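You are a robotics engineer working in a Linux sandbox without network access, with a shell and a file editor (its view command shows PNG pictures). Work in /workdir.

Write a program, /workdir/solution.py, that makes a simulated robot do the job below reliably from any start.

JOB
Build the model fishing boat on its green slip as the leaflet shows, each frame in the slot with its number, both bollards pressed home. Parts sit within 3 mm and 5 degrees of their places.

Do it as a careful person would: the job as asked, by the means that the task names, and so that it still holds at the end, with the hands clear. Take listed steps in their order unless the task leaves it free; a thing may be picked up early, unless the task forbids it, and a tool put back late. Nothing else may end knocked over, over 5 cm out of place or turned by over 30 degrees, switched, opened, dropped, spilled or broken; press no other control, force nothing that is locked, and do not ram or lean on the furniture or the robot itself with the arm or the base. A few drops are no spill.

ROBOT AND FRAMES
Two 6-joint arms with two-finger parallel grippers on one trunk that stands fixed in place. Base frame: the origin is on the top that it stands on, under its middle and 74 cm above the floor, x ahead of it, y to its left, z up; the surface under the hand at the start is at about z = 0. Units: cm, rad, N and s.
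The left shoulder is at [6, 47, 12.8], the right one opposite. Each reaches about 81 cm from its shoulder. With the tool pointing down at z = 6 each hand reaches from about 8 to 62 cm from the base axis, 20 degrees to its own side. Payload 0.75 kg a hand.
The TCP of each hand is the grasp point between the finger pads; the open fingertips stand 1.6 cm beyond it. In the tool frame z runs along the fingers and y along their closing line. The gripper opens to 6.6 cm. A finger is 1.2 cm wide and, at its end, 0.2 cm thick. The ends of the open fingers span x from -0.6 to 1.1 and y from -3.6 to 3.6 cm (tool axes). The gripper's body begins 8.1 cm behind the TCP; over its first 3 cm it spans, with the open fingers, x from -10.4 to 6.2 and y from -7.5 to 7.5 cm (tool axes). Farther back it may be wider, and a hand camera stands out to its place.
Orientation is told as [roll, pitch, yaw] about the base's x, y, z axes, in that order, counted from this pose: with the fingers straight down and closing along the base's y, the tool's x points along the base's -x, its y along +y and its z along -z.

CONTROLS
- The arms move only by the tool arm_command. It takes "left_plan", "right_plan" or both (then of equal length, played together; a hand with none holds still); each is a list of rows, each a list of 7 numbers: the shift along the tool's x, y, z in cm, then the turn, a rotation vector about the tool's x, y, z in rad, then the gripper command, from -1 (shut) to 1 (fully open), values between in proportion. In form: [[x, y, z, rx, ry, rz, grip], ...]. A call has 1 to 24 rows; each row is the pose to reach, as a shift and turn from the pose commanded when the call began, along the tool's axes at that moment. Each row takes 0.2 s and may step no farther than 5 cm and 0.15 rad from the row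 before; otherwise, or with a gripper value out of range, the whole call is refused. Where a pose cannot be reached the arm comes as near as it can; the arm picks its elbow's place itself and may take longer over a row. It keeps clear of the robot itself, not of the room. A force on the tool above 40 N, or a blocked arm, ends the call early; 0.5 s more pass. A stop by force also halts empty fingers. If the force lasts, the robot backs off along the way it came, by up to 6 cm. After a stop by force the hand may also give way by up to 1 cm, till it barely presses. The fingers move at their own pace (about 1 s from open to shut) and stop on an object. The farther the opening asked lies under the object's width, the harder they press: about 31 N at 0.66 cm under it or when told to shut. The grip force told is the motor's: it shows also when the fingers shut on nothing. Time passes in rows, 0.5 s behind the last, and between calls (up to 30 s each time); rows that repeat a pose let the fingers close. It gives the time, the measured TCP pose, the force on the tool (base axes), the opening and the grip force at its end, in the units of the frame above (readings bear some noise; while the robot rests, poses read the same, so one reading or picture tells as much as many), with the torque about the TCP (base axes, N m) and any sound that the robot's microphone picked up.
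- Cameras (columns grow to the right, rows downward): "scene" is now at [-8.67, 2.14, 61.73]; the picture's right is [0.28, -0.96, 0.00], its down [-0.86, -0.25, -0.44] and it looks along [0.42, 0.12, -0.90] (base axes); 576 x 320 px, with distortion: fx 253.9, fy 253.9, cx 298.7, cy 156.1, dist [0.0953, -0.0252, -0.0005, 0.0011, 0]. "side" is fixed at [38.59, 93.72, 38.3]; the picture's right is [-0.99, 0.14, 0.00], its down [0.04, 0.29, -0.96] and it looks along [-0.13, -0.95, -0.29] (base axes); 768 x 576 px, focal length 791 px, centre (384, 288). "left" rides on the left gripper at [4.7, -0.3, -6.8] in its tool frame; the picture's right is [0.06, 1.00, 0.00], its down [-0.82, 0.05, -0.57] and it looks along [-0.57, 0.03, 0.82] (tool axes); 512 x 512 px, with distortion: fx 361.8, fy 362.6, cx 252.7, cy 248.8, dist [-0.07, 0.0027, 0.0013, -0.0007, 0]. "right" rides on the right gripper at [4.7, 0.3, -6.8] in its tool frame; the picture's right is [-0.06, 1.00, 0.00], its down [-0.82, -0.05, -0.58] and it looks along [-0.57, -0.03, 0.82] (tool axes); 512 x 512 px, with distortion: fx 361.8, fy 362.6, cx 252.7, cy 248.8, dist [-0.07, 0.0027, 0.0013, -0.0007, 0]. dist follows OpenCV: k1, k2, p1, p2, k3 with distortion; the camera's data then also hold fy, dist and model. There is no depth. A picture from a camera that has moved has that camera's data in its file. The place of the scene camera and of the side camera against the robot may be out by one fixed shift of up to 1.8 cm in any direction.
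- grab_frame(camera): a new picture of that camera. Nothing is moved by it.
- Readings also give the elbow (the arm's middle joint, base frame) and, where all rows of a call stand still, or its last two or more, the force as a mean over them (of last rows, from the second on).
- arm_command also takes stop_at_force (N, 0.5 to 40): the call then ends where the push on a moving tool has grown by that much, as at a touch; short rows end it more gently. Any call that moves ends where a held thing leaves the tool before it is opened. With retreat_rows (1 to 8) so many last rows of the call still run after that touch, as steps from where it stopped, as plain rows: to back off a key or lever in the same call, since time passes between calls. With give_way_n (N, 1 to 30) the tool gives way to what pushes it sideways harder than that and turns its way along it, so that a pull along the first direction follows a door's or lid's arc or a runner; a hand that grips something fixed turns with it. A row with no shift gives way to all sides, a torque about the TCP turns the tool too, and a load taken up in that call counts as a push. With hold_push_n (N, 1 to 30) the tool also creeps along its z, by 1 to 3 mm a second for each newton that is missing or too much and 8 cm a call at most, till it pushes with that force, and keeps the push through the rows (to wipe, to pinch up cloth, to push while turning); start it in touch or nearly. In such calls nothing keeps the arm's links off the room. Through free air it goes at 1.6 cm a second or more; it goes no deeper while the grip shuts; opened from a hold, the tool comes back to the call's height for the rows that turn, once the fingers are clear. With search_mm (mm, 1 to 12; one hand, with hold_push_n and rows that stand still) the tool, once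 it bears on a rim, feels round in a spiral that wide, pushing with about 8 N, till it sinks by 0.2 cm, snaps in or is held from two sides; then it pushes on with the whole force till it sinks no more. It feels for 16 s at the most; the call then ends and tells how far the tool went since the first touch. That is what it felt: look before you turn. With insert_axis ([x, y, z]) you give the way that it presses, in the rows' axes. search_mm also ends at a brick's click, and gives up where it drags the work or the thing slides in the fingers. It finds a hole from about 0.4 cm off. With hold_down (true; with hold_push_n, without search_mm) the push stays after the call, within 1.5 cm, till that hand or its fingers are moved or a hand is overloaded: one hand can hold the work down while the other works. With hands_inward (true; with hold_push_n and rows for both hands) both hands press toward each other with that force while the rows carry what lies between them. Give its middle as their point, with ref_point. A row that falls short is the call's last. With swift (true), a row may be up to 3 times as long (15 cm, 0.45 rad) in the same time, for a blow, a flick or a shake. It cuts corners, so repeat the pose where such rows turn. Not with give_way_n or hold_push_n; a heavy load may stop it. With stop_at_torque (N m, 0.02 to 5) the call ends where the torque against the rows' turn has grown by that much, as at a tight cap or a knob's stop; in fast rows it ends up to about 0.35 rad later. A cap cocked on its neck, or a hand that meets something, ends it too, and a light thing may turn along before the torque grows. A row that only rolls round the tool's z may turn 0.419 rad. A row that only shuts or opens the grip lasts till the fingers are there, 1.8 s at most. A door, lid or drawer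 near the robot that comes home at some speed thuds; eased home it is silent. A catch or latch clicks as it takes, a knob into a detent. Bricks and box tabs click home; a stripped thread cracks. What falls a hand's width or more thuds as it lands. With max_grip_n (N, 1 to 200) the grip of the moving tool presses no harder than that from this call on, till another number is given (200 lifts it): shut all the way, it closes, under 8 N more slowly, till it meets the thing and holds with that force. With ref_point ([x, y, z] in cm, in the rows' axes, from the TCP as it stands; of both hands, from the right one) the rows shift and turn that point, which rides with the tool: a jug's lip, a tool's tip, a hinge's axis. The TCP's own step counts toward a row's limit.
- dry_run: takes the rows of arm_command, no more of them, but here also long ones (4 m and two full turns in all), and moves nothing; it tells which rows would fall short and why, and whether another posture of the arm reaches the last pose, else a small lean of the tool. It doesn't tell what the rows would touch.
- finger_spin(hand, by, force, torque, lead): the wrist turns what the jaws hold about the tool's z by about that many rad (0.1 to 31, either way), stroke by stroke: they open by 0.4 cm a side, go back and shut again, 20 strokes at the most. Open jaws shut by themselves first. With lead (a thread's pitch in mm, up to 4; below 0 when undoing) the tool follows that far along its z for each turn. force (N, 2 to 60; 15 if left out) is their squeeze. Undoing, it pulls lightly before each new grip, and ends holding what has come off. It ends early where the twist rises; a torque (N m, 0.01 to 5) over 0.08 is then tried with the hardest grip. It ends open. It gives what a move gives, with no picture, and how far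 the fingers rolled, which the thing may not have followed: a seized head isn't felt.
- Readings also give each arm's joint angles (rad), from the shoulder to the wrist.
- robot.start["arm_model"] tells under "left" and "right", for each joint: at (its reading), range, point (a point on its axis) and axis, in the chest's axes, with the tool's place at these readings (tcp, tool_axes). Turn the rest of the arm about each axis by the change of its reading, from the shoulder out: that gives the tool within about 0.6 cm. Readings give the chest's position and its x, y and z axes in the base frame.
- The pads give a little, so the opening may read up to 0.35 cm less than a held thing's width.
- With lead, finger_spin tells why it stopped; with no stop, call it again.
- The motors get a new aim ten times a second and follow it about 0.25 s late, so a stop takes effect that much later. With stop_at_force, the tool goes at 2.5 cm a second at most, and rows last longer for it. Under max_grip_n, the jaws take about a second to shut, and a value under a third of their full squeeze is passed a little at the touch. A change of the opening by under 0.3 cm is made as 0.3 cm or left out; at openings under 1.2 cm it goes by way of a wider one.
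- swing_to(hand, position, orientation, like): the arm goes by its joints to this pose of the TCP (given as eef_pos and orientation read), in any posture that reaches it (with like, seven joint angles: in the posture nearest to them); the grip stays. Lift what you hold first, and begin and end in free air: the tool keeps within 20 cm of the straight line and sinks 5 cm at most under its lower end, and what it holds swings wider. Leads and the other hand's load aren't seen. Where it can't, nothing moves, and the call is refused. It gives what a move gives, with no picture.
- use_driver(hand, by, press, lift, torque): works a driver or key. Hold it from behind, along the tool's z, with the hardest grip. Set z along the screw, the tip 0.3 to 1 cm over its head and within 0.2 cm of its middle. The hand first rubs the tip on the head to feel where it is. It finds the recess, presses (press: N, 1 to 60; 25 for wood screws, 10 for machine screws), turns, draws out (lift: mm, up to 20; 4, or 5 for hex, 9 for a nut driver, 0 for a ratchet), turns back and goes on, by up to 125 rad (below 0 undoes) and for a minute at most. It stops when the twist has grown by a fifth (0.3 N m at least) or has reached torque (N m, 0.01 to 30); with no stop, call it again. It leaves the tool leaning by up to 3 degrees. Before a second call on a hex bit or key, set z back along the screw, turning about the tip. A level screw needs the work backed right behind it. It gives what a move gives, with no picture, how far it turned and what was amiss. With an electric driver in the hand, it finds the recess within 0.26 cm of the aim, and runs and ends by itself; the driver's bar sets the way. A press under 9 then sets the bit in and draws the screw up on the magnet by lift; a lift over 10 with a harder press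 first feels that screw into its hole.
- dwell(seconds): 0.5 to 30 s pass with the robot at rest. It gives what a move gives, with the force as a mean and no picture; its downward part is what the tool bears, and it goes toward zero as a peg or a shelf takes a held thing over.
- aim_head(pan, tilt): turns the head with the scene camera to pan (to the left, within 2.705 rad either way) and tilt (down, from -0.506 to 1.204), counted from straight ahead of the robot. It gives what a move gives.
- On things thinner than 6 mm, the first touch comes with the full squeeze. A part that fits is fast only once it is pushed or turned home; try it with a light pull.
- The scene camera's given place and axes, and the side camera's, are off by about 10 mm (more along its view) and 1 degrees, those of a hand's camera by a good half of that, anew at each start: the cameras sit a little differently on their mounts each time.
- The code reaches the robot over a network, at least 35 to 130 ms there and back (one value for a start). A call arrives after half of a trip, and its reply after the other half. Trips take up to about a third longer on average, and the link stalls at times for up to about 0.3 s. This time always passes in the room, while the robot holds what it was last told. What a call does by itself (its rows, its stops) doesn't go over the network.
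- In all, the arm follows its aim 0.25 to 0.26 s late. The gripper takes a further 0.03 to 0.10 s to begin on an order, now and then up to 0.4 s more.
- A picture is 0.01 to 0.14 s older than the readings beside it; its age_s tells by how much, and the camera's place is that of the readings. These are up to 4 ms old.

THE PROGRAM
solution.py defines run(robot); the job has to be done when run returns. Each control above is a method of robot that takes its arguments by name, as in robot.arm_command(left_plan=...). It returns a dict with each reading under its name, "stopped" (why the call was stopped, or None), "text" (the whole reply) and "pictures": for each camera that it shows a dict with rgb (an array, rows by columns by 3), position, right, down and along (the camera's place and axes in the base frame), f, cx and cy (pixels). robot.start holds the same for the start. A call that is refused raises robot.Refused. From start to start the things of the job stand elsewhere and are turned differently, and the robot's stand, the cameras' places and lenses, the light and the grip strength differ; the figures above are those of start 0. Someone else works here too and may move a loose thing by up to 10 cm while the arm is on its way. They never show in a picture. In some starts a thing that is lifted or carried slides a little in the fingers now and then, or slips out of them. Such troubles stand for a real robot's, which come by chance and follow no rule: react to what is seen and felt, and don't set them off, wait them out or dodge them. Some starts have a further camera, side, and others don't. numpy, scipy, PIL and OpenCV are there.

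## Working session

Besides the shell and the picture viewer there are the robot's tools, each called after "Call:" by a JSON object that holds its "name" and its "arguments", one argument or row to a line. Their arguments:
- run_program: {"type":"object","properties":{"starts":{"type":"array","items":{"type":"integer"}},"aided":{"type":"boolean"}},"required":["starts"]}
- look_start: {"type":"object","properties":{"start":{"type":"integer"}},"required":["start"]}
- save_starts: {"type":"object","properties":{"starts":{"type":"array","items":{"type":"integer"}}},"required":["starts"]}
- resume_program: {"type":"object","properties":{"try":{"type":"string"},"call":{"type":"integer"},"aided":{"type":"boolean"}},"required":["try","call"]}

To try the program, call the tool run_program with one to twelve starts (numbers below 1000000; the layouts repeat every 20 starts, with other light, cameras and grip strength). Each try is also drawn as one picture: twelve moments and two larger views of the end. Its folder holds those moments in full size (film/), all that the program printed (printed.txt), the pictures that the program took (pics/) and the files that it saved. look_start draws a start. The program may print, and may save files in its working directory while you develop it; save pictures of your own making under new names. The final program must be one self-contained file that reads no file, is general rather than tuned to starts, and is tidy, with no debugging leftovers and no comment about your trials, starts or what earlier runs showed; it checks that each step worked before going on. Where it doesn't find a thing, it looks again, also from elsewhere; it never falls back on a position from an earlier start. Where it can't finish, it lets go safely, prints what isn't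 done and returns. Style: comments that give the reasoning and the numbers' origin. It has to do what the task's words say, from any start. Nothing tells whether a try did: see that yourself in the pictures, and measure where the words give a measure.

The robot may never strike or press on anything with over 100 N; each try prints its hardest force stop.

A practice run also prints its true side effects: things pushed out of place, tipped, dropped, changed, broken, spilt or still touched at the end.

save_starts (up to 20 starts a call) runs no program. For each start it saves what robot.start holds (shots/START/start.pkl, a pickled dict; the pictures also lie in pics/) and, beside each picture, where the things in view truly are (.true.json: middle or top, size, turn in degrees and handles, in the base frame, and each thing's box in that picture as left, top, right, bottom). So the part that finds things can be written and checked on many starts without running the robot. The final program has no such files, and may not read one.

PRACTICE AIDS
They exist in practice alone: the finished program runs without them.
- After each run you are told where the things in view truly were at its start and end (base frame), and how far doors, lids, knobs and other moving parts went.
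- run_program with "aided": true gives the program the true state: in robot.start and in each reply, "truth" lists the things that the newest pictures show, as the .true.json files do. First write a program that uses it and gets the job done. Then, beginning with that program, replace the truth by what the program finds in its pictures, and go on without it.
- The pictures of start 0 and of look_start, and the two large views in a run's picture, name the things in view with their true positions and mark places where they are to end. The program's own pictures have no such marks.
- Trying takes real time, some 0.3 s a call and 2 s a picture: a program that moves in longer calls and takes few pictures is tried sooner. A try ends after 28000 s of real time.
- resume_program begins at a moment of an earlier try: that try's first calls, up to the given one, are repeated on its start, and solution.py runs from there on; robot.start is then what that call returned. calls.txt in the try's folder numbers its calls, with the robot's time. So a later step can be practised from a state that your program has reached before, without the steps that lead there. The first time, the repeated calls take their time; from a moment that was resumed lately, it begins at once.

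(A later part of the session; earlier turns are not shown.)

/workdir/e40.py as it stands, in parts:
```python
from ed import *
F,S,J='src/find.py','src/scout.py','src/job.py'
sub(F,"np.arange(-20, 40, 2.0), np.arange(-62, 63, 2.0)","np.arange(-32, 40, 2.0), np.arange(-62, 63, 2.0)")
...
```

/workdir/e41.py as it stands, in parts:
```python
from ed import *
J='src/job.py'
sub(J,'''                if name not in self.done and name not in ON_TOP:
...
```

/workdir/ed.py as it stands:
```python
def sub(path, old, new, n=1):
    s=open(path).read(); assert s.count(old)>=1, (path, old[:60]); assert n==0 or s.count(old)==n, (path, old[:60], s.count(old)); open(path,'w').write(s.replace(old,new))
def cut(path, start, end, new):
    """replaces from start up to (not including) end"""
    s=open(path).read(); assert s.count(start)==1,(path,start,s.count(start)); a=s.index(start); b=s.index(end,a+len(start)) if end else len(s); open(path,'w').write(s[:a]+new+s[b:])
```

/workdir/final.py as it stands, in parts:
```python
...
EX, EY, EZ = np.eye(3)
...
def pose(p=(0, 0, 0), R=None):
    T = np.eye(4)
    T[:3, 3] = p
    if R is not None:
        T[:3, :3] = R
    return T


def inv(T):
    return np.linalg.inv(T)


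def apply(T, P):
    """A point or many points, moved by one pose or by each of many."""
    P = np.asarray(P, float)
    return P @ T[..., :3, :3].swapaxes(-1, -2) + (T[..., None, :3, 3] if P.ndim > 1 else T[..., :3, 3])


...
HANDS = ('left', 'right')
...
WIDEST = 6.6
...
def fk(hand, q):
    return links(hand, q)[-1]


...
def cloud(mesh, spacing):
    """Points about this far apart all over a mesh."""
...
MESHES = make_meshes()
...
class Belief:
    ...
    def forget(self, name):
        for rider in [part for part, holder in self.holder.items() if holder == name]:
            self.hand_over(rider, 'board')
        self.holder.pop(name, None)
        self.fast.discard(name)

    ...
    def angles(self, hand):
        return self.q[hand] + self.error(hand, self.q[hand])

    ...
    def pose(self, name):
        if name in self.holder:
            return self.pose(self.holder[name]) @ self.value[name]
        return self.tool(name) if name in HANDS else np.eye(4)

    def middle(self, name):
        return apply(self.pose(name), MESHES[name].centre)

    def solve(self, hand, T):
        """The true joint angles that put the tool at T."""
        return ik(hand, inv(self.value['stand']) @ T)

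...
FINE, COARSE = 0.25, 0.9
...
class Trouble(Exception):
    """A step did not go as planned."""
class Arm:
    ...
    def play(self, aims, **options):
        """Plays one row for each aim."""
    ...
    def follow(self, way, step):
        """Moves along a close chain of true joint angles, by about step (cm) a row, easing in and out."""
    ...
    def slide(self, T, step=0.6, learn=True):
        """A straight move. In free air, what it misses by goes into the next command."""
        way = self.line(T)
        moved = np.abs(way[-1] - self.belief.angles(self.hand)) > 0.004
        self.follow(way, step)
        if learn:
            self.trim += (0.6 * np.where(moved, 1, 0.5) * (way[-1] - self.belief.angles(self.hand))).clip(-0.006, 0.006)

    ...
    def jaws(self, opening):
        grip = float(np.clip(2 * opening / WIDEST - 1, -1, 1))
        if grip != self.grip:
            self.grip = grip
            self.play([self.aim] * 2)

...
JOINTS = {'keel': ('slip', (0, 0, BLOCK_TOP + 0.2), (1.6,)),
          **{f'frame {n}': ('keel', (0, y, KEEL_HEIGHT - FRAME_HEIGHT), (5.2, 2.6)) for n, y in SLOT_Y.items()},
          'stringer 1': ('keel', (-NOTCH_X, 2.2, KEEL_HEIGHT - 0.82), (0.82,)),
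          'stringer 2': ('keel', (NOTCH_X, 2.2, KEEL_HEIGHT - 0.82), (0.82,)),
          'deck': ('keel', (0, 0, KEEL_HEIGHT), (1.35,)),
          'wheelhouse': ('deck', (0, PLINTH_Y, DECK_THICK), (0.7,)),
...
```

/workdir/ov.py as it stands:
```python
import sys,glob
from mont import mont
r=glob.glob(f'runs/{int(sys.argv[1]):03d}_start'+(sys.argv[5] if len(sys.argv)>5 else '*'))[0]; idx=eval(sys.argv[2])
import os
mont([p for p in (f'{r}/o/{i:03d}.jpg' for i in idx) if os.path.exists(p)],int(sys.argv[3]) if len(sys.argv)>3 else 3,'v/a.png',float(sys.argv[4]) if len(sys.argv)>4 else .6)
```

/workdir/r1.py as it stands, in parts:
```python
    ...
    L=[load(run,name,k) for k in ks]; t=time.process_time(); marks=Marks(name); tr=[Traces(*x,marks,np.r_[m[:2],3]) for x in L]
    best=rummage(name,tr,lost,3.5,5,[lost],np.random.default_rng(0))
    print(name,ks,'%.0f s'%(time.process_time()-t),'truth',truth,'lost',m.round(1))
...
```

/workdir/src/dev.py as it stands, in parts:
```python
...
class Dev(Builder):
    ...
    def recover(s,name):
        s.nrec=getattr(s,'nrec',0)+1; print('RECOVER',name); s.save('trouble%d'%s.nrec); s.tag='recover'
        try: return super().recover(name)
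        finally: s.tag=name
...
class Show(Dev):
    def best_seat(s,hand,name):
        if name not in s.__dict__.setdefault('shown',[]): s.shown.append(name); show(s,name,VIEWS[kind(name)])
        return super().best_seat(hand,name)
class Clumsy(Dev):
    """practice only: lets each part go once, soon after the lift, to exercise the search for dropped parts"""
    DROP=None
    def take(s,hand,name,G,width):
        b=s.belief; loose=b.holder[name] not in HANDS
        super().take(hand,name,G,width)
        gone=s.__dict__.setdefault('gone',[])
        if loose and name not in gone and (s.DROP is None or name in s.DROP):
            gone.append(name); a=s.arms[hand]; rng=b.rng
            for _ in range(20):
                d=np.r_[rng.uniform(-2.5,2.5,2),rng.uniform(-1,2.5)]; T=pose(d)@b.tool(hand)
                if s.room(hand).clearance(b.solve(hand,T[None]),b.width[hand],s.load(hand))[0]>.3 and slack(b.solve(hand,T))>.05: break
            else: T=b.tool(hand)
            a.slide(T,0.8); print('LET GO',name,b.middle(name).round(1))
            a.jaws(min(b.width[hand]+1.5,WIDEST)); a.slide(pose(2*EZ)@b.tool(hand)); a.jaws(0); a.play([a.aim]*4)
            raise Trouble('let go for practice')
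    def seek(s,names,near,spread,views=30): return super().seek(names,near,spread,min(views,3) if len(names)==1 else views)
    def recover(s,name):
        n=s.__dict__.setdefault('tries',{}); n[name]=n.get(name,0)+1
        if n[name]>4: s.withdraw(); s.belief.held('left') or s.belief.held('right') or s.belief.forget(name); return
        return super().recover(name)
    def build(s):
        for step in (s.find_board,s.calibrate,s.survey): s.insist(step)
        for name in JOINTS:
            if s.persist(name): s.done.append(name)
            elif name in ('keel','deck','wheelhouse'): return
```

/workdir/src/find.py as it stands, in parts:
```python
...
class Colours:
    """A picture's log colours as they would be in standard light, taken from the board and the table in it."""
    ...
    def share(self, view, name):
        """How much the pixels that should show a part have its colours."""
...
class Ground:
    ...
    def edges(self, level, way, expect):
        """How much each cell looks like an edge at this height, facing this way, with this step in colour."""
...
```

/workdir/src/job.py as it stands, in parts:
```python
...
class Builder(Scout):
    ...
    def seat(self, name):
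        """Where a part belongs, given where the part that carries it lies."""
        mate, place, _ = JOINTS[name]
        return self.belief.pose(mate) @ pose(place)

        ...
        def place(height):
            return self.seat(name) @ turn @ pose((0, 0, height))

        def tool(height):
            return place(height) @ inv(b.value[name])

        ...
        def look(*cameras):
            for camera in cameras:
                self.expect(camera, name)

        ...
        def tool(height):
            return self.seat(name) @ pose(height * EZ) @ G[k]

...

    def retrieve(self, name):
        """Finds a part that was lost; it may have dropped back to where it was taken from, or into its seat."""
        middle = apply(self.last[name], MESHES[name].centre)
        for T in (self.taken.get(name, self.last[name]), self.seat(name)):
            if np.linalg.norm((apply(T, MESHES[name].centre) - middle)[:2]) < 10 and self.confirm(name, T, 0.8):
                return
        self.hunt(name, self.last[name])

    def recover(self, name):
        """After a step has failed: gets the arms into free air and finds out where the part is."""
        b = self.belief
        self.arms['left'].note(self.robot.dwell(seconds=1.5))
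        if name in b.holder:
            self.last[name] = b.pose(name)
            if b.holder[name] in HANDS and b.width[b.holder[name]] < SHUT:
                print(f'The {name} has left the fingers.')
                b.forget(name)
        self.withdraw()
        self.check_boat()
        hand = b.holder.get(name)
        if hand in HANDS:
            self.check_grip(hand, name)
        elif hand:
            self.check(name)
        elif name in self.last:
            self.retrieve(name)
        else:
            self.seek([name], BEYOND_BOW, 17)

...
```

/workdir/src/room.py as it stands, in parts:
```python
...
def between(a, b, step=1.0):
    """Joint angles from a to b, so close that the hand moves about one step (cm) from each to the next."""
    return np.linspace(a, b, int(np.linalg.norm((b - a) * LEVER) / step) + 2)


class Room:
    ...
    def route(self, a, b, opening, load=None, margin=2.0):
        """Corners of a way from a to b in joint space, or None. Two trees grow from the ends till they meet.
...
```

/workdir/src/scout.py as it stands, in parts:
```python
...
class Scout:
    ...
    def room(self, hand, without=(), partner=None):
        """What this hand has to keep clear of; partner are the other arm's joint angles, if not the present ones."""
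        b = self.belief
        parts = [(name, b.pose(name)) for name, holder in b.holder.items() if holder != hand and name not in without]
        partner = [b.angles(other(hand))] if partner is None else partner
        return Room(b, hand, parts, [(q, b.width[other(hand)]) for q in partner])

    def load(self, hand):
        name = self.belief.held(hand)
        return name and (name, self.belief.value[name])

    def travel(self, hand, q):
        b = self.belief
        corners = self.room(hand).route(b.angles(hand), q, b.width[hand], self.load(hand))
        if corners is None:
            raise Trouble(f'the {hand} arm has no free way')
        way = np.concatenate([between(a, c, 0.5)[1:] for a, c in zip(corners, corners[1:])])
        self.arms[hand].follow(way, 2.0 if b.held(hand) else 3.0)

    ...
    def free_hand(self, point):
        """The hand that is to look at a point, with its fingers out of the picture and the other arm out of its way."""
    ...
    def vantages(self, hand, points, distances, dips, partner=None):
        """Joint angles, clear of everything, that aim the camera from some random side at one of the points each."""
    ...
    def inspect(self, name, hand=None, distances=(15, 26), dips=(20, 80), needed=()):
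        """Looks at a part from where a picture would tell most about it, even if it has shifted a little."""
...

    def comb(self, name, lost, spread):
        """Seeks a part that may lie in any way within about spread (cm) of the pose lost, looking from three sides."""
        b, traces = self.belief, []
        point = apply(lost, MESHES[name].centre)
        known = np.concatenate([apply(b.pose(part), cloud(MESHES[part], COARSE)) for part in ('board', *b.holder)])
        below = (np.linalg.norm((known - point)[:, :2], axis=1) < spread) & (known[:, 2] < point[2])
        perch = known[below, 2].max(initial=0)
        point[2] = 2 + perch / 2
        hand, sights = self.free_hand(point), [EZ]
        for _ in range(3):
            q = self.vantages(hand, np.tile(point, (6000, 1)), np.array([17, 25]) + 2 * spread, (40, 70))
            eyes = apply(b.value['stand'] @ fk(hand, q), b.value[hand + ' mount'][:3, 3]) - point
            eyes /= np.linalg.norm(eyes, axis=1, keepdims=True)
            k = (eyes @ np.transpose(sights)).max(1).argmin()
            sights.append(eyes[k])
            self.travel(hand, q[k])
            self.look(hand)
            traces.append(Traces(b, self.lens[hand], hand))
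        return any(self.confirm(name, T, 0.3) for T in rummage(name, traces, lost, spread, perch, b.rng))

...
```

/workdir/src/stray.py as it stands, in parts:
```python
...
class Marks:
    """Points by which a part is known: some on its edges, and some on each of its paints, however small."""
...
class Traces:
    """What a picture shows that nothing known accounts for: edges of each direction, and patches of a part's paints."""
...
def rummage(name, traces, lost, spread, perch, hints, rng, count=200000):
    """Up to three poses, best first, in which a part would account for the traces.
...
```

View /workdir/v/a.png

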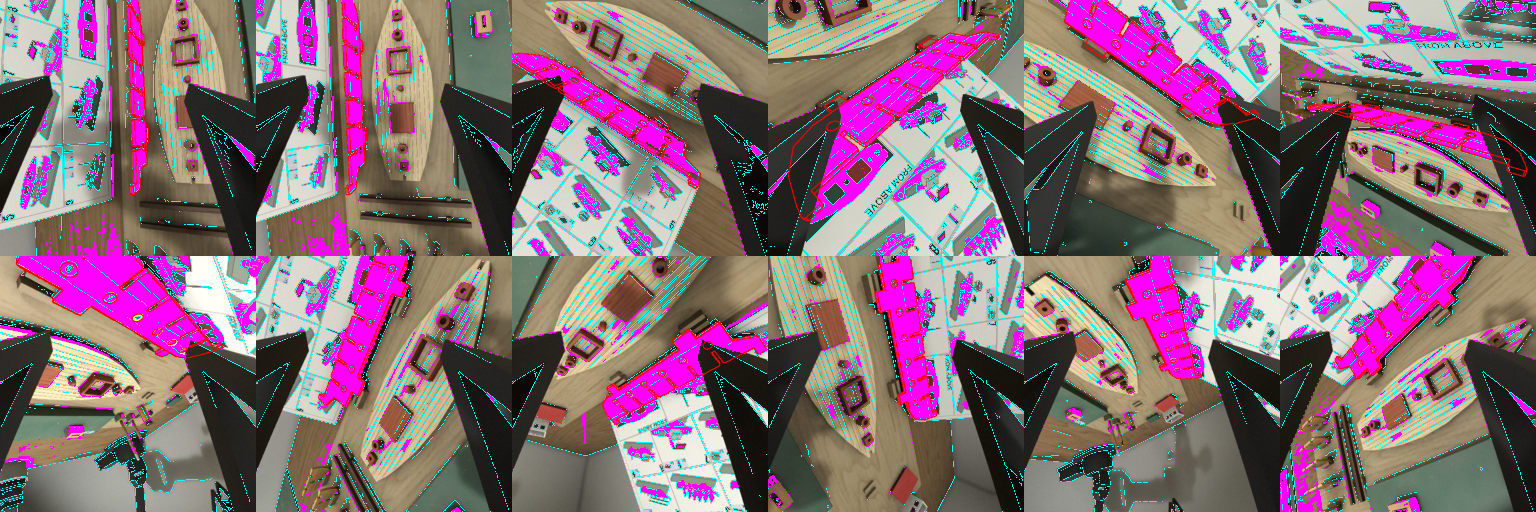

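```bash
cd /workdir && python - <<'EOF'
from ed import *
F='src/scout.py'
cut(F,'    def comb(self, name, lost, spread):','','''    def comb(self, name, lost, spread, hints):
        """Seeks a part that may lie in any way within about spread (cm) of the pose lost, looking from three sides."""
        b, marks, traces = self.belief, Marks(name), []
        point = apply(lost, MESHES[name].centre)
        known = np.concatenate([apply(b.pose(part), cloud(MESHES[part], COARSE)) for part in ('board', *b.holder)])
        below = (np.linalg.norm((known - point)[:, :2], axis=1) < spread) & (known[:, 2] < point[2])
        perch = known[below, 2].max(initial=0)
        point[2] = 2 + perch / 2
        hand, sights = self.free_hand(point), [EZ]
        for _ in range(3):
            q = self.vantages(hand, np.tile(point, (6000, 1)), np.array([17, 25]) + 2 * spread, (40, 70))
            eyes = apply(b.value['stand'] @ fk(hand, q), b.value[hand + ' mount'][:3, 3]) - point
            eyes /= np.linalg.norm(eyes, axis=1, keepdims=True)
            k = (eyes @ np.transpose(sights)).max(1).argmin()
            sights.append(eyes[k])
            self.travel(hand, q[k])
            self.look(hand)
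            traces.append(Traces(b, self.lens[hand], hand, marks, point))
        for T in rummage(name, traces, lost, spread, perch, hints, b.rng):
            b.place(name, T, 0.2, 0.05)
            if sum(self.recognise(name, hand) for _ in range(3)) > 0.4:
                debug('found', name, b.middle(name).round(1), b.pose(name)[2, :3].round(2))
                return True
            b.forget(name)
        return False

    def recognise(self, name, hand):
        """Takes a close look at a part: how much it has its colours, or 0 if it has not even its edges."""
        if not self.inspect(name, hand, needed=[name]):
            return 0
        view = self.belief.view(self.lens[hand], hand)
        debug('      colours', Colours(self.lens[hand], view).share(view, name))
        return Colours(self.lens[hand], view).share(view, name)

    def hunt(self, name, lost, *hints):
        """Seeks a part that has got away from a pose: close by at first, and then all over the table."""
        for spread, views in ((3.5, 4), (6, 30), (4, 0)):
            if name not in self.belief.holder and not self.comb(name, lost, spread, [lost, *hints]):
                self.seek([name], apply(lost, MESHES[name].centre), 9, views)
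''')
F='src/job.py'
cut(F,'    def retrieve(self, name):','    def recover(self, name):','')
sub(F,'''            self.retrieve(name)
''','''            # It may have dropped back to where it was taken from, or into its seat.
            self.hunt(name, self.last[name], self.taken.get(name, self.last[name]), self.seat(name))
''')
F='src/dev.py'
cut(F,'class Clumsy(Dev):','    def seek(s,names','''class Clumsy(Dev):
    """practice only: lets each part go once on its way, to exercise the search for dropped parts"""
    DROP=None; FAR=.35
    def take(s,hand,name,G,width):
        b=s.belief; loose=b.holder[name] not in HANDS
        super().take(hand,name,G,width)
        gone=s.__dict__.setdefault('gone',[])
        if loose and name not in gone and (s.DROP is None or name in s.DROP):
            gone.append(name); a=s.arms[hand]; rng=b.rng; turn=s.best_seat(hand,name)
            if turn is not None:
                q=b.solve(hand,s.seat(name)@turn@pose((0,0,JOINTS[name][2][0]+4.5))@inv(b.value[name]))
                c=s.room(hand).route(b.angles(hand),q,b.width[hand],s.load(hand))
                if c is not None:
                    way=np.concatenate([between(x,y,.5)[1:] for x,y in zip(c,c[1:])]); a.follow(way[:1+int(len(way)*rng.uniform(0,s.FAR))],2.)
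            print('LET GO',name,b.middle(name).round(1))
            a.jaws(min(b.width[hand]+1.5,WIDEST)); a.slide(b.tool(hand)@pose((0,0,-2))); a.jaws(0); a.play([a.aim]*4)
            raise Trouble('let go for practice')
''')
EOF
python build.py; python -c "import solution"; rm -rf runs/042*/pics
```

```text
2791 lines; too long: [1347]
undefined set() unused set()
```

Call:
{"name": "run_program", "arguments": {
  "starts": [147,157],
  "aided": true
}}

```text
start 147: the program ran to its end; ended at 3577 s after 1782 calls; force stops 0; side effects: none; picture: runs/043_start147/film.png
truly, at the start (base frame, cm): boat keel middle [51.3, -5.1, 5.4], turned -90.0 degrees; red dot frame middle [30.7, 28.5, 3.5], turned 0.0 degrees; orange dot frame middle [46.3, 28.5, 3.5], turned 0.0 degrees; yellow dot frame middle [35.9, 28.5, 3.5], turned 0.0 degrees; green dot frame middle [51.5, 28.5, 3.5], turned 0.0 degrees; blue dot frame middle [41.1, 28.5, 3.5], turned 0.0 degrees; purple dot frame middle [25.5, 28.5, 3.5], turned 0.0 degrees; deck stringer middle [40.5, 15.8, 2.2], turned 0.0 degrees; deck stringer middle [40.5, 19.4, 2.2], turned 0.0 degrees; boat deck middle [41.7, -5.0, 2.7], turned -90.0 degrees; white wheelhouse middle [48.5, -29.5, 3.0], turned -90.0 degrees; wheelhouse roof middle [32.7, -46.5, 1.5], turned 99.0 degrees; hatch cover middle [49.1, -42.0, 2.0], turned 11.0 degrees; boat funnel middle [34.2, -34.3, 3.8], turned 48.0 degrees; tall mast middle [30.0, -27.5, 7.2], turned -90.0 degrees; short mast middle [30.0, -32.5, 5.4], turned -90.0 degrees
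truly, at the end (base frame, cm): boat keel middle [28.0, -5.0, 7.6], turned -90.0 degrees; red dot frame middle [28.0, 6.1, 8.1], turned 90.0 degrees; orange dot frame middle [28.0, 1.7, 8.1], turned 90.0 degrees; yellow dot frame middle [28.0, -2.7, 8.1], turned -90.0 degrees; green dot frame middle [28.1, -7.1, 8.1], turned 90.0 degrees; blue dot frame middle [42.8, 29.3, 2.2], turned -180.0 degrees; purple dot frame middle [28.0, -15.9, 8.1], turned 90.0 degrees; deck stringer middle [40.4, 15.7, 2.2], turned 0.0 degrees; deck stringer middle [30.6, -2.7, 10.3], turned 90.0 degrees; boat deck middle [28.1, -4.9, 11.6], turned -90.0 degrees; white wheelhouse middle [28.0, 0.5, 13.2], turned -90.0 degrees; wheelhouse roof middle [28.0, 0.5, 15.2], turned -90.0 degrees; hatch cover middle [28.1, -9.5, 12.3], turned -90.0 degrees; boat funnel middle [28.1, -4.7, 14.0], turned 171.0 degrees; tall mast middle [28.1, -14.1, 17.4], turned -176.0 degrees; short mast middle [28.1, 5.9, 15.6], turned 33.0 degrees

start 157: the program ran to its end; ended at 3444 s after 1675 calls; force stops 0; side effects: none; picture: runs/043_start157/film.png
truly, at the start (base frame, cm): boat keel middle [51.3, 4.9, 5.4], turned -90.0 degrees; red dot frame middle [30.7, 38.5, 3.5], turned 0.0 degrees; orange dot frame middle [46.3, 38.5, 3.5], turned 0.0 degrees; yellow dot frame middle [35.9, 38.5, 3.5], turned 0.0 degrees; green dot frame middle [51.5, 38.5, 3.5], turned 0.0 degrees; blue dot frame middle [41.1, 38.5, 3.5], turned 0.0 degrees; purple dot frame middle [25.5, 38.5, 3.5], turned 0.0 degrees; deck stringer middle [40.5, 25.8, 2.2], turned 0.0 degrees; deck stringer middle [40.5, 29.4, 2.2], turned 0.0 degrees; boat deck middle [41.7, 5.0, 2.7], turned -90.0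 degrees; white wheelhouse middle [46.9, -36.6, 3.0], turned -164.0 degrees; wheelhouse roof middle [47.3, -27.1, 2.0], turned -166.0 degrees; hatch cover middle [39.5, -34.9, 1.5], turned -91.0 degrees; boat funnel middle [34.5, -22.4, 3.8], turned 104.0 degrees; tall mast middle [30.0, -17.5, 7.2], turned -90.0 degrees; short mast middle [30.0, -22.5, 5.4], turned -90.0 degrees
truly, at the end (base frame, cm): boat keel middle [28.0, 4.9, 7.6], turned -90.0 degrees; red dot frame middle [28.0, 16.0, 8.1], turned 90.0 degrees; orange dot frame middle [28.0, 11.6, 8.1], turned -90.0 degrees; yellow dot frame middle [28.0, 7.2, 8.1], turned 90.0 degrees; green dot frame middle [28.0, 2.8, 8.1], turned 90.0 degrees; blue dot frame middle [28.0, -1.6, 8.1], turned -90.0 degrees; purple dot frame middle [28.0, -6.0, 8.1], turned -90.0 degrees; deck stringer middle [40.2, 25.7, 2.2], turned 0.0 degrees; deck stringer middle [39.2, 23.0, 1.3], turned -6.0 degrees; boat deck middle [28.0, 5.0, 11.6], turned -90.0 degrees; white wheelhouse middle [28.1, 10.4, 13.2], turned -90.0 degrees; wheelhouse roof middle [28.1, 10.5, 15.2], turned -90.0 degrees; hatch cover middle [28.1, 0.4, 12.3], turned -90.0 degrees; boat funnel middle [28.0, 5.2, 14.0], turned 134.0 degrees; tall mast middle [30.0, -17.5, 7.2], turned -90.0 degrees; short mast middle [30.0, -22.5, 5.4], turned -90.0 degrees
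```

```bash
cd /workdir; for s in 147 157; do echo == $s; grep -E "^(LET|DONE|FAILED|found|not found|NOT|GIVE|BUG|Trace|refuted)|rummage|^[a-z]+( [0-9a-z]+)?: " runs/043_start$s/printed.txt | sed 's/array//g' | grep -v "let go for" | cut -c1-150; done
```

```text
== 147
found roof 1.77 [  4.7 -41.5   1.5] [ 0.02 -0.01  1.  ]
found wheelhouse 1.47 [ 20.5 -24.5   3.1] [0. 0. 1.]
found hatch 1.58 [ 21.1 -36.9   2. ] [ 0.29 -0.06  0.95]
found funnel 1.09 [  6.2 -29.3   3.8] [-0. -0.  1.]
found bollard 1 1.15 [ -0.6 -27.6   1.5] [ 0.99 -0.02  0.13]
found bollard 2 1.06 [ -8.5 -23.5   0.6] [0.99 0.01 0.12]
LET GO keel [20.1  1.2  9.2]
      rummage 43.4 [(([19.7,  1.3,  5.2]), ([-0.04,  0.  ,  1.  ]))]
found keel [19.8  1.   5.4] [0. 0. 1.]
DONE keel [0. 0.] cpu 70
LET GO frame 1 [-2.5 33.6  7. ]
      rummage 38.9 [(([-2.8, 33.8,  3.6]), ([0.02, 0.11, 0.99]))]
found frame 1 [-2.5 33.7  3.5] [0.01 0.01 1.  ]
DONE frame 1 [0. 0.] cpu 106
LET GO frame 2 [13.  33.4  6.8]
      rummage 37.8 [(([14.8, 34.3,  2.6]), ([-0.  , -1.  , -0.03]))]
found frame 2 [14.9 34.5  2.6] [-0. -1.  0.]
frame 2: neither hand can get at it
frame 2: neither hand can get at it
frame 2: neither hand can get at it
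frame 2: neither hand can get at it
FAILED frame 2  cpu 136
LET GO frame 3 [20.5 24.8 10.7]
      rummage 41.7 [(([22.5, 25.4,  2.7]), ([-0.24, -0.95, -0.2 ]))]
found frame 3 [22.4 25.3  2.7] [-0.21 -0.96 -0.17]
DONE frame 3 [0. 0.] cpu 163
LET GO frame 4 [ 9.5 24.3 10. ]
      rummage 41.8 [(([ 6.8, 28.2,  2.9]), ([ 0.03,  1.  , -0.03]))]
found frame 4 [ 6.8 28.1  2.8] [ 0.03  1.   -0.02]
DONE frame 4 [0. 0.] cpu 189
LET GO frame 5 [17.1 31.1  7.6]
      rummage 46.9 [(([20.2, 29.8,  2.3]), ([ 0.19,  0.98, -0.05]))]
found frame 5 [20.3 29.7  2.3] [ 0.21  0.98 -0.02]
DONE frame 5 [0. 0.] cpu 217
LET GO frame 6 [ 3.5 31.1  8.4]
      rummage 49.1 [(([ 2.4, 27.4,  3.7]), ([-0.78, -0.01,  0.63]))]
found frame 6 [ 2.3 27.4  3.6] [-0.78  0.    0.63]
DONE frame 6 [0. 0.] cpu 243
LET GO stringer 1 [12.5 20.7  7.3]
      rummage 73.4 [(([12.2, 20.6,  2.1]), ([-0.98, -0.  , -0.19]))]
found stringer 1 [12.5 20.7  2.2] [-1.   -0.   -0.02]
stringer 1: neither hand can get at it
stringer 1: neither hand can get at it
stringer 1: neither hand can get at it
stringer 1: neither hand can get at it
FAILED stringer 1  cpu 276
LET GO stringer 2 [12.5 24.1  5.7]
      rummage 75.6 [(([12.5, 24. ,  2.3]), ([ 0.11,  0.  , -0.99])), (([12.6, 20.7,  2.3]), ([-0.1 ,  0.  ,  0.99]))]
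found stringer 2 [12.4 24.   2.2] [ 0.01  0.   -1.  ]
DONE stringer 2 [0.01 0.  ] cpu 309
LET GO deck [13.2 -1.1  7.5]
      rummage 41.2 [(([13.2, -1.2,  2.7]), ([-0.03, -0.  ,  1.  ]))]
found deck [13.2 -1.2  2.7] [-0.  0.  1.]
DONE deck [0. 0.] cpu 364
LET GO wheelhouse [ 19.9 -21.6   7.5]
      rummage 76.2 [(([ 0.5,  5.7, 13.6]), ([-0.09, -0.03,  1.  ])), (([-0.1,  5.3, 13.7]), ([0.08, 0.08, 0.99]))]
found wheelhouse 1.34 [ 19.9 -21.6   3. ] [0. 0. 1.]
DONE wheelhouse [0. 0.] cpu 417
hatch: it is not where it was
found hatch 1.45 [ 18.5 -38.8   1.5] [ 0.02 -0.01  1.  ]
LET GO hatch [ 18.5 -37.7   4.9]
      rummage 40.7 [(([ 18.7, -38.6,   1.5]), ([ 0.01, -0.06,  1.  ]))]
found hatch [ 18.7 -38.6   1.5] [0.01 0.01 1.  ]
DONE hatch [0. 0.] cpu 450
LET GO funnel [  7.9 -22.1  11.7]
      rummage 49.2 [(([ 11.1, -24.6,   2.5]), ([0.37, 0.93, 0.08]))]
found funnel [ 11.2 -24.7   2.5] [0.37 0.93 0.06]
DONE funnel [0. 0.] cpu 493
LET GO roof [  5.8 -40.1   5.7]
      rummage 36.7 [(([  5.8, -40.1,   2.4]), ([ 0.01, -0.02, -1.  ]))]
found roof 1.19 [  5.8 -40.2   1.6] [-0.03 -0.02  1.  ]
DONE roof [0. 0.] cpu 532
LET GO bollard 1 [ -3.8 -28.3   7.6]
      rummage 29.6 [(([ -3.9, -29.1,   1.6]), ([-0.24, -0.97,  0.1 ]))]
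found bollard 1 [ -3.8 -29.1   1.5] [-0.24 -0.96  0.12]
DONE bollard 1 [0. 0.] cpu 576
LET GO bollard 2 [ -8.3 -23.4   4.9]
      rummage 18.6 [(([ -6.8, -31.1,   1.1]), ([-0.02, -0.03, -1.  ]))]
found bollard 2 [ -6.8 -31.    1.2] [ 0.    0.01 -1.  ]
bollard 2: the right arm stopped short: it cannot go on
bollard 2: the right arm stopped short: it cannot go on
DONE bollard 2 [0. 0.] cpu 639
tall mast: the right arm has no free way
LET GO tall mast [  1.4 -19.4  17. ]
      rummage 34.0 [(([ 11.2, -19.7,   1.3]), ([ 0.76,  0.65, -0.01]))]
found tall mast [ 11.5 -19.2   1.1] [ 0.77  0.64 -0.05]
DONE tall mast [0. 0.] cpu 687
LET GO short mast [  5.5 -19.4  15.3]
      rummage 21.9 [(([ 10.5, -19.6,   1.1]), ([-0.14,  0.99,  0.02]))]
found short mast [ 10.6 -19.6   1.3] [-0.13  0.99  0.  ]
DONE short mast [0. 0.] cpu 729
NOT DONE ['frame 2', 'stringer 1']
== 157
found hatch 1.5 [ 11.5 -39.9   1.5] [0.   0.02 1.  ]
found roof 1.61 [ 19.3 -32.1   2. ] [-0.3   0.01  0.95]
found wheelhouse 1.5 [ 18.9 -41.6   3.1] [-0. -0.  1.]
found bollard 2 1.06 [ -1.6 -30.8   1.5] [0.99 0.04 0.13]
found bollard 1 1.14 [  4.5 -35.    1.5] [0.99 0.02 0.11]
found funnel 1.32 [  6.5 -27.4   3.9] [-0.  0.  1.]
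LET GO keel [18.5 -1.8  9.8]
      rummage 37.2 [(([18.3, -2.1,  6.1]), ([-0.01,  0.09,  1.  ]))]
found keel [18.4 -2.1  6.1] [-0.    0.07  1.  ]
keel: the left arm does not get there
DONE keel [0. 0.] cpu 84
LET GO frame 1 [ 3.6 21.7 14.4]
      rummage 16.6 [(([ 6.4, 31. ,  3.3]), ([-0.01, -0.47, -0.88])), (([ 5.9, 31. ,  3.8]), ([ 0.28, -0.38, -0.88]))]
found frame 1 [ 6.3 31.   3.4] [ 0.   -0.42 -0.91]
DONE frame 1 [0. 0.] cpu 120
LET GO frame 2 [13.5 32.2  7.2]
      rummage 29.4 [(([10.3, 29.7,  3.4]), ([ 0.55, -0.65,  0.53]))]
found frame 2 [10.5 29.8  3.3] [ 0.56 -0.65  0.51]
DONE frame 2 [0. 0.] cpu 153
LET GO frame 3 [19.  22.3  9.1]
      rummage 40.2 [(([18.6, 24.3,  3. ]), ([ 0.01, -1.  , -0.03]))]
found frame 3 [18.5 24.2  2.9] [ 0. -1. -0.]
DONE frame 3 [0. 0.] cpu 182
LET GO frame 4 [ 8.8 28.8  8.2]
      rummage 45.0 [(([ 8.5, 27.9,  3.6]), ([ 0.  , -0.02,  1.  ]))]
found frame 4 [ 8.5 28.1  3.5] [ 0. -0.  1.]
DONE frame 4 [0. 0.] cpu 212
LET GO frame 5 [15.1 27.2  8.2]
      rummage 45.7 [(([15.7, 27.2,  3.6]), ([ 0.02, -0.01,  1.  ]))]
found frame 5 [15.6 27.2  3.5] [0. 0. 1.]
DONE frame 5 [0. 0.] cpu 239
LET GO frame 6 [ 3.2 31.9  7.9]
      rummage 63.3 [(([-0.7, 29.5,  2.1]), ([-0.25,  0.97,  0.05]))]
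found frame 6 [-0.7 29.4  2.1] [-0.26  0.96  0.05]
found frame 6 1.59 [13.7 27.6  1.2] [0. 1. 0.]
DONE frame 6 [0. 0.] cpu 282
LET GO stringer 1 [12.2 20.8 11.4]
      rummage 73.7 [(([12.3, 20.8,  2.3]), ([ 1.  ,  0.  , -0.03]))]
found stringer 1 [12.2 20.7  2.2] [ 1.    0.   -0.02]
stringer 1: neither hand can get at it
stringer 1: neither hand can get at it
stringer 1: neither hand can get at it
stringer 1: neither hand can get at it
FAILED stringer 1  cpu 314
LET GO stringer 2 [11.3 18.4 12. ]
      rummage 82.4 [(([12.2, 20.7,  2.2]), ([ 0.99, -0.  ,  0.11]))]
found stringer 2 [12.2 20.7  2.1] [ 1.    0.01 -0.01]
stringer 2: neither hand can get at it
stringer 2: neither hand can get at it
stringer 2: neither hand can get at it
stringer 2: neither hand can get at it
FAILED stringer 2  cpu 345
LET GO deck [13.9 -0.2 13.7]
      rummage 45.8 [(([13.7, -0.2,  2.7]), ([-0.01, -0.  ,  1.  ]))]
found deck [13.8 -0.2  2.7] [-0. -0.  1.]
deck: the right arm stopped short: stopped in row 5 (right hand): the held thing left the tool; the commanded pose is now the measured one
      rummage 33.9 [(([13.3, -1.3,  2.8]), ([-0.01,  0.  ,  1.  ])), (([13.4, -1.3,  3. ]), ([ 0.26, -0.02, -0.96]))]
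found deck [13.4 -1.3  2.7] [-0. -0.  1.]
DONE deck [0. 0.] cpu 424
LET GO wheelhouse [ 19.2 -25.1  11.6]
      rummage 32.8 [(([ 21.3, -26.1,   3.1]), ([-0.03,  0.01,  1.  ]))]
found wheelhouse [ 21.4 -26.1   3.1] [0. 0. 1.]
DONE wheelhouse [0. 0.] cpu 455
LET GO hatch [ 12.1 -37.7   5.7]
      rummage 41.9 [(([ 12.2, -37.8,   1.5]), ([ 0.08, -0.01,  1.  ]))]
found hatch [ 12.3 -37.8   1.5] [ 0.05 -0.02  1.  ]
DONE hatch [0. 0.] cpu 494
LET GO funnel [  7.9 -17.7  13.4]
      rummage 41.7 [(([  9.5, -21.8,   1.9]), ([ 0.68,  0.74, -0.  ]))]
found funnel [  9.4 -21.8   2. ] [ 0.71  0.71 -0.  ]
DONE funnel [0. 0.] cpu 555
roof: it is not where it was
found roof 1.78 [ 10.7 -32.4   1.5] [ 0.01 -0.01  1.  ]
LET GO roof [ 13.1 -22.4   8.3]
      rummage 29.7 [(([ 13.5, -22.1,   2.7]), ([ 0.17,  0.  , -0.98])), (([ 13.4, -22.3,   1.9]), ([0.24, 0.03, 0.97]))]
found roof [ 13.5 -22.2   1.8] [ 0.23 -0.01  0.97]
roof: the right arm stopped short: stopped in row 4 (right hand): the held thing left the tool; the commanded pose is now the measured one
      rummage 33.2 [(([ 13.6, -21.1,   1.4]), ([0., 0., 1.]))]
found roof [ 13.7 -21.1   1.5] [0.02 0.01 1.  ]
DONE roof [0. 0.] cpu 623
LET GO bollard 1 [  4.4 -34.8  10.6]
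      rummage 30.7 [(([  4.3, -35. ,   2. ]), ([-0.46, -0.54, -0.71]))]
found bollard 1 [  4.4 -35.1   2.1] [-0.45 -0.59 -0.67]
bollard 1: it is not where it was
refuted bollard 1 [-12.6 -24.2   0.7]
      rummage 12.5 [(([ -2.6, -14.7,   3.9]), ([-0.57, -0.08,  0.82])), (([ -3.4, -14.4,   3.7]), ([ 0.6 ,  0.45, -0.66]))]
not found ['bollard 1']
      rummage 9.2 [(([ -2.3, -16.3,   3.8]), ([-0.51, -0.23, -0.83])), (([ -2.6, -15.5,   3.2]), ([0.98, 0.12, 0.17]))]
refuted bollard 1 [-1.7 -9.5  3.5]
refuted bollard 1 [ -0.8 -11.3   3.9]
not found ['bollard 1']
      rummage 10.9 [(([ -2.7, -15.8,   3.6]), ([-0.09, -0.12, -0.99]))]
Traceback (most recent call last):
```

```bash
cd /workdir && sed -n '/^Traceback/,$p' runs/043_start157/printed.txt | grep -v "^ *$" | tail -12 | cut -c1-160; sed -n '/LET GO bollard 1/,/not found/p' runs/043_start157/printed.txt | grep -v " edge " | sed 's/array//g' | cut -c1-150 | head -40; echo; sed -n '/LET GO wheelhouse/,/found wheel/p' runs/043_start147/printed.txt | grep -v " edge " | sed 's/array//g' | cut -c1-150; sed -n '/LET GO bollard 2/,/DONE/p' runs/043_start147/printed.txt | grep -v " edge \|^  \[" | sed 's/array//g' | cut -c1-250 | head -24
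```

```text
    self.hunt(name, T)
    ~~~~~~~~~^^^^^^^^^
  File "/workdir/src/scout.py", line 335, in hunt
    self.seek([name], apply(lost, MESHES[name].centre), 9, views)
    ~~~~~~~~~^^^^^^^^^^^^^^^^^^^^^^^^^^^^^^^^^^^^^^^^^^^^^^^^^^^^
  File "/workdir/src/dev.py", line 103, in seek
    def seek(s,names,near,spread,views=30): return super().seek(names,near,spread,min(views,3) if len(names)==1 else views)
                                                   ~~~~~~~~~~~~^^^^^^^^^^^^^^^^^^^^^^^^^^^^^^^^^^^^^^^^^^^^^^^^^^^^^^^^^^^^
  File "/workdir/src/scout.py", line 295, in seek
    debug('not found', missing)
                       ^^^^^^^
UnboundLocalError: cannot access local variable 'missing' where it is not associated with a value
LET GO bollard 1 [  4.4 -34.8  10.6]

bollard 1: let go for practice
RECOVER bollard 1
CHECKPOINT trouble25 call 1538
The bollard 1 has left the fingers.
  [422 l recover] jump 0.3 boat:0.86/1046
  [423 r recover] jump 1.8 boat:0.61/124
  [424 r recover] jump 2.5 boat:0.81/393
  [425 r recover] jump 3.3 boat:0.65/135
      rummage 30.7 [(([  4.3, -35. ,   2. ]), ([-0.46, -0.54, -0.71]))]
  [426 r recover] jump 2.1 
      colours 0.7626650627224543
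  [427 r recover] jump 0.9 
      colours 0.8082432419043475
  [428 r recover] jump 1.4 
      colours 0.7123933668428413
found bollard 1 [  4.4 -35.1   2.1] [-0.45 -0.59 -0.67]
plan bollard 1 right 4.8 put 2.26 [0.2 0.2 1.6] [0.71 0.71 0.  ] [ 0.  0. -1.]
  [429 r bollard 1] jump 0.7 
  [430 r bollard 1] jump 0.7 
at grasp [ 0.3  1.7 -1.2] mm [-0.2  0.3  0.1] deg
width 1.2 24.5
  [431 r bollard 1] jump 0.4 bollard 1:0.65/60
in hand [ 0.1  0.2 -7.1] mm [ 0.5 -8.4 11.9] deg
  [432 r bollard 1] jump 0.0 bollard 1:0.67/60
  [433 l bollard 1] jump 1.0 bollard 1:0.04/26 boat:0.85/352

bollard 1: it is not where it was
RECOVER bollard 1
CHECKPOINT trouble26 call 1574
STOP [ 0.7  -0.12  1.89 -0.93  1.61  1.21] [ 1.38  0.25  2.07 -1.79  1.63  2.43] ['t: 3147.7', "right joints allow a turn about the tool's z of: [0.52
  [434 l recover] jump 0.5 boat:0.82/1177
  [435 r recover] jump 1.9 bollard 1:0.00/49 right finger +:0.54/142 right finger -:0.49/146
  [436 r recover] jump 1.9 bollard 1:0.00/49 right finger +:0.53/142 right finger -:0.50/146
  [437 r recover] jump 1.9 bollard 1:0.00/49 right finger +:0.51/141 right finger -:0.48/146
lay bollard 1 [-11.6 -23.7   0.5] [-0.96 -0.26  0.1 ] 3.82 0.05
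  [438 r recover] jump 0.0 bollard 1:0.00/51 right finger +:0.51/141 right finger -:0.47/146
  [439 r recover] jump 0.0 bollard 1:0.00/51 right finger +:0.54/141 right finger -:0.47/145
  [440 r recover] jump 1.4 bollard 1:0.00/33 boat:0.59/451

LET GO wheelhouse [ 19.9 -21.6   7.5]

wheelhouse: let go for practice
RECOVER wheelhouse
CHECKPOINT trouble17 call 993
The wheelhouse has left the fingers.
  [278 r recover] jump 0.7 boat:0.91/859
  [279 r recover] jump 0.3 boat:0.83/12
  [280 r recover] jump 0.6 boat:0.83/470
  [281 r recover] jump 0.5 
      rummage 76.2 [(([ 0.5,  5.7, 13.6]), ([-0.09, -0.03,  1.  ])), (([-0.1,  5.3, 13.7]), ([0.08, 0.08, 0.99]))]
  [282 r recover] jump 0.9 wheelhouse:0.07/497 boat:0.91/620
   picture dropped
  [283 r recover] jump 0.5 wheelhouse:0.08/317 boat:0.90/676
   picture dropped
  [284 r recover] jump 0.4 wheelhouse:0.32/364 boat:0.93/682
   picture dropped
  [285 r recover] jump 0.6 wheelhouse:0.50/264 boat:0.87/839
   picture dropped
  [286 r recover] jump 0.5 wheelhouse:0.38/317 boat:0.92/629
   picture dropped
  [287 r recover] jump 0.4 wheelhouse:0.44/208 boat:0.92/687
   picture dropped
  [288 r recover] jump 0.4 boat:0.70/148
  [289 r recover] jump 0.5 
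  [290 r recover] jump 0.5 boat:0.50/88
      rival 0.7 [  0.98 406.  ] 1.34 [ 19.9 -21.6   3. ] [0. 0. 1.]
      rival 0.49 [  0.83 397.  ] 1.03 [ 19.9 -21.6   3. ] [-0.  0. -1.]
found wheelhouse 1.34 [ 19.9 -21.6   3. ] [0. 0. 1.]
LET GO bollard 2 [ -8.3 -23.4   4.9]

bollard 2: let go for practice
RECOVER bollard 2
CHECKPOINT trouble23 call 1436
The bollard 2 has left the fingers.
      rummage 18.6 [(([ -6.8, -31.1,   1.1]), ([-0.02, -0.03, -1.  ]))]
   picture dropped
      colours 0.6096311691998547
      colours 0.4300329035089212
found bollard 2 [ -6.8 -31.    1.2] [ 0.    0.01 -1.  ]
plan bollard 2 right 12.14 put inf [-0.2  0.2  1.4] [-0.5   0.5   0.71] [-0.5   0.5  -0.71]
STOP [ 1.43  0.01  2.68 -0.86  1.04 -0.45] [ 1.54 -0.05  2.63 -0.76  1.17 -0.48] ['t: 2943.4', "right hand out of reach, approached as far as the arm can: row 3 (row 3: the arm would meet the robot's body; short by 0.4 cm and 0.017 rad)", "right join

bollard 2: the right arm stopped short: it cannot go on
RECOVER bollard 2
CHECKPOINT trouble24 call 1465
plan bollard 2 right 12.57 put inf [-0.2  0.2  1.4] [-0.5   0.5   0.71] [-0.5   0.5  -0.71]
STOP [ 1.43 -0.    2.7  -0.87  1.02 -0.45] [ 1.55 -0.04  2.62 -0.76  1.19 -0.46] ['t: 2983.1', "right hand out of reach, approached as far as the arm can: row 3 (row 3: the arm would meet the robot's body; short by 0.4 cm and 0.017 rad)", "right join

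bollard 2: the right arm stopped short: it cannot go on
RECOVER bollard 2
CHECKPOINT trouble25 call 1484
plan bollard 2 right 12.19 put inf [-0.2  0.1  1.4] [-0.61  0.35  0.71] [ 0.61 -0.35  0.71]
```

```bash
cd /workdir && python ov.py 043 "[428,430,431,432,433,435]" 6 .25 157 && cp v/a.png v/b.png; grep -m1 "t: 3147.7" runs/043_start157/printed.txt | cut -c1-700; sed -n '1560,1582p' runs/043_start157/calls.txt | cut -c1-170; python - <<'EOF'
import sys; sys.path.insert(0,'/workdir/src')
from ed import *
sub('r1.py',"]\nclass R","""
 ,('043_start147','wheelhouse',[279,280,281],'trouble17',(19.9,-21.6,3))]\nclass R""")
sub('r1.py',"3.5,5,[lost]","3.5,5,[lost,L[0][0].pose(JOINTS[name][0])@pose(JOINTS[name][1])]")
EOF
python r1.py 9
```

```text
STOP [ 0.7  -0.12  1.89 -0.93  1.61  1.21] [ 1.38  0.25  2.07 -1.79  1.63  2.43] ['t: 3147.7', "right joints allow a turn about the tool's z of: [0.524, -5.411]", 'heard: thud', 'stopped in row 9 (right hand): the held thing left the tool; the commanded pose is now the measured one']
1560 3110.2 s arm_command
1561 3110.3 s grab_frame
1562 3112.2 s arm_command
1563 3112.2 s grab_frame
1564 3113.9 s arm_command
1565 3115.7 s arm_command
1566 3116.6 s arm_command
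1567 3118.8 s arm_command
1568 3118.9 s grab_frame
1569 3125.0 s arm_command
1570 3128.5 s arm_command
1571 3128.6 s grab_frame
1572 3131.1 s arm_command
1573 3137.0 s arm_command
1574 3137.0 s grab_frame
1575 3140.2 s dwell
1576 3144.9 s arm_command
1577 3147.7 s arm_command
1578 3148.5 s swing_to
1579 3153.9 s arm_command
1580 3155.3 s arm_command
1581 3156.1 s swing_to
1582 3156.9 s swing_to
      rummage 119.9 [(array([ 0.5,  4.7, 13.2]), array([0.11, 0.06, 0.99]))]
wheelhouse [279, 280, 281] 11 s truth (19.9, -21.6, 3) lost [ 19.8 -22.    9.5]Traceback (most recent call last):
  File "/workdir/r1.py", line 21, in <module>
    S=View(pic,b.camera(hand),[(name,MESHES[name],best[0])]).sample(2)
      ~~~~^^^^^^^^^^^^^^^^^^^^^^^^^^^^^^^^^^^^^^^^^^^^^^^^^^
  File "/workdir/src/sight.py", line 72, in __init__
    tris = np.concatenate(tris)
ValueError: need at least one array to concatenate
```

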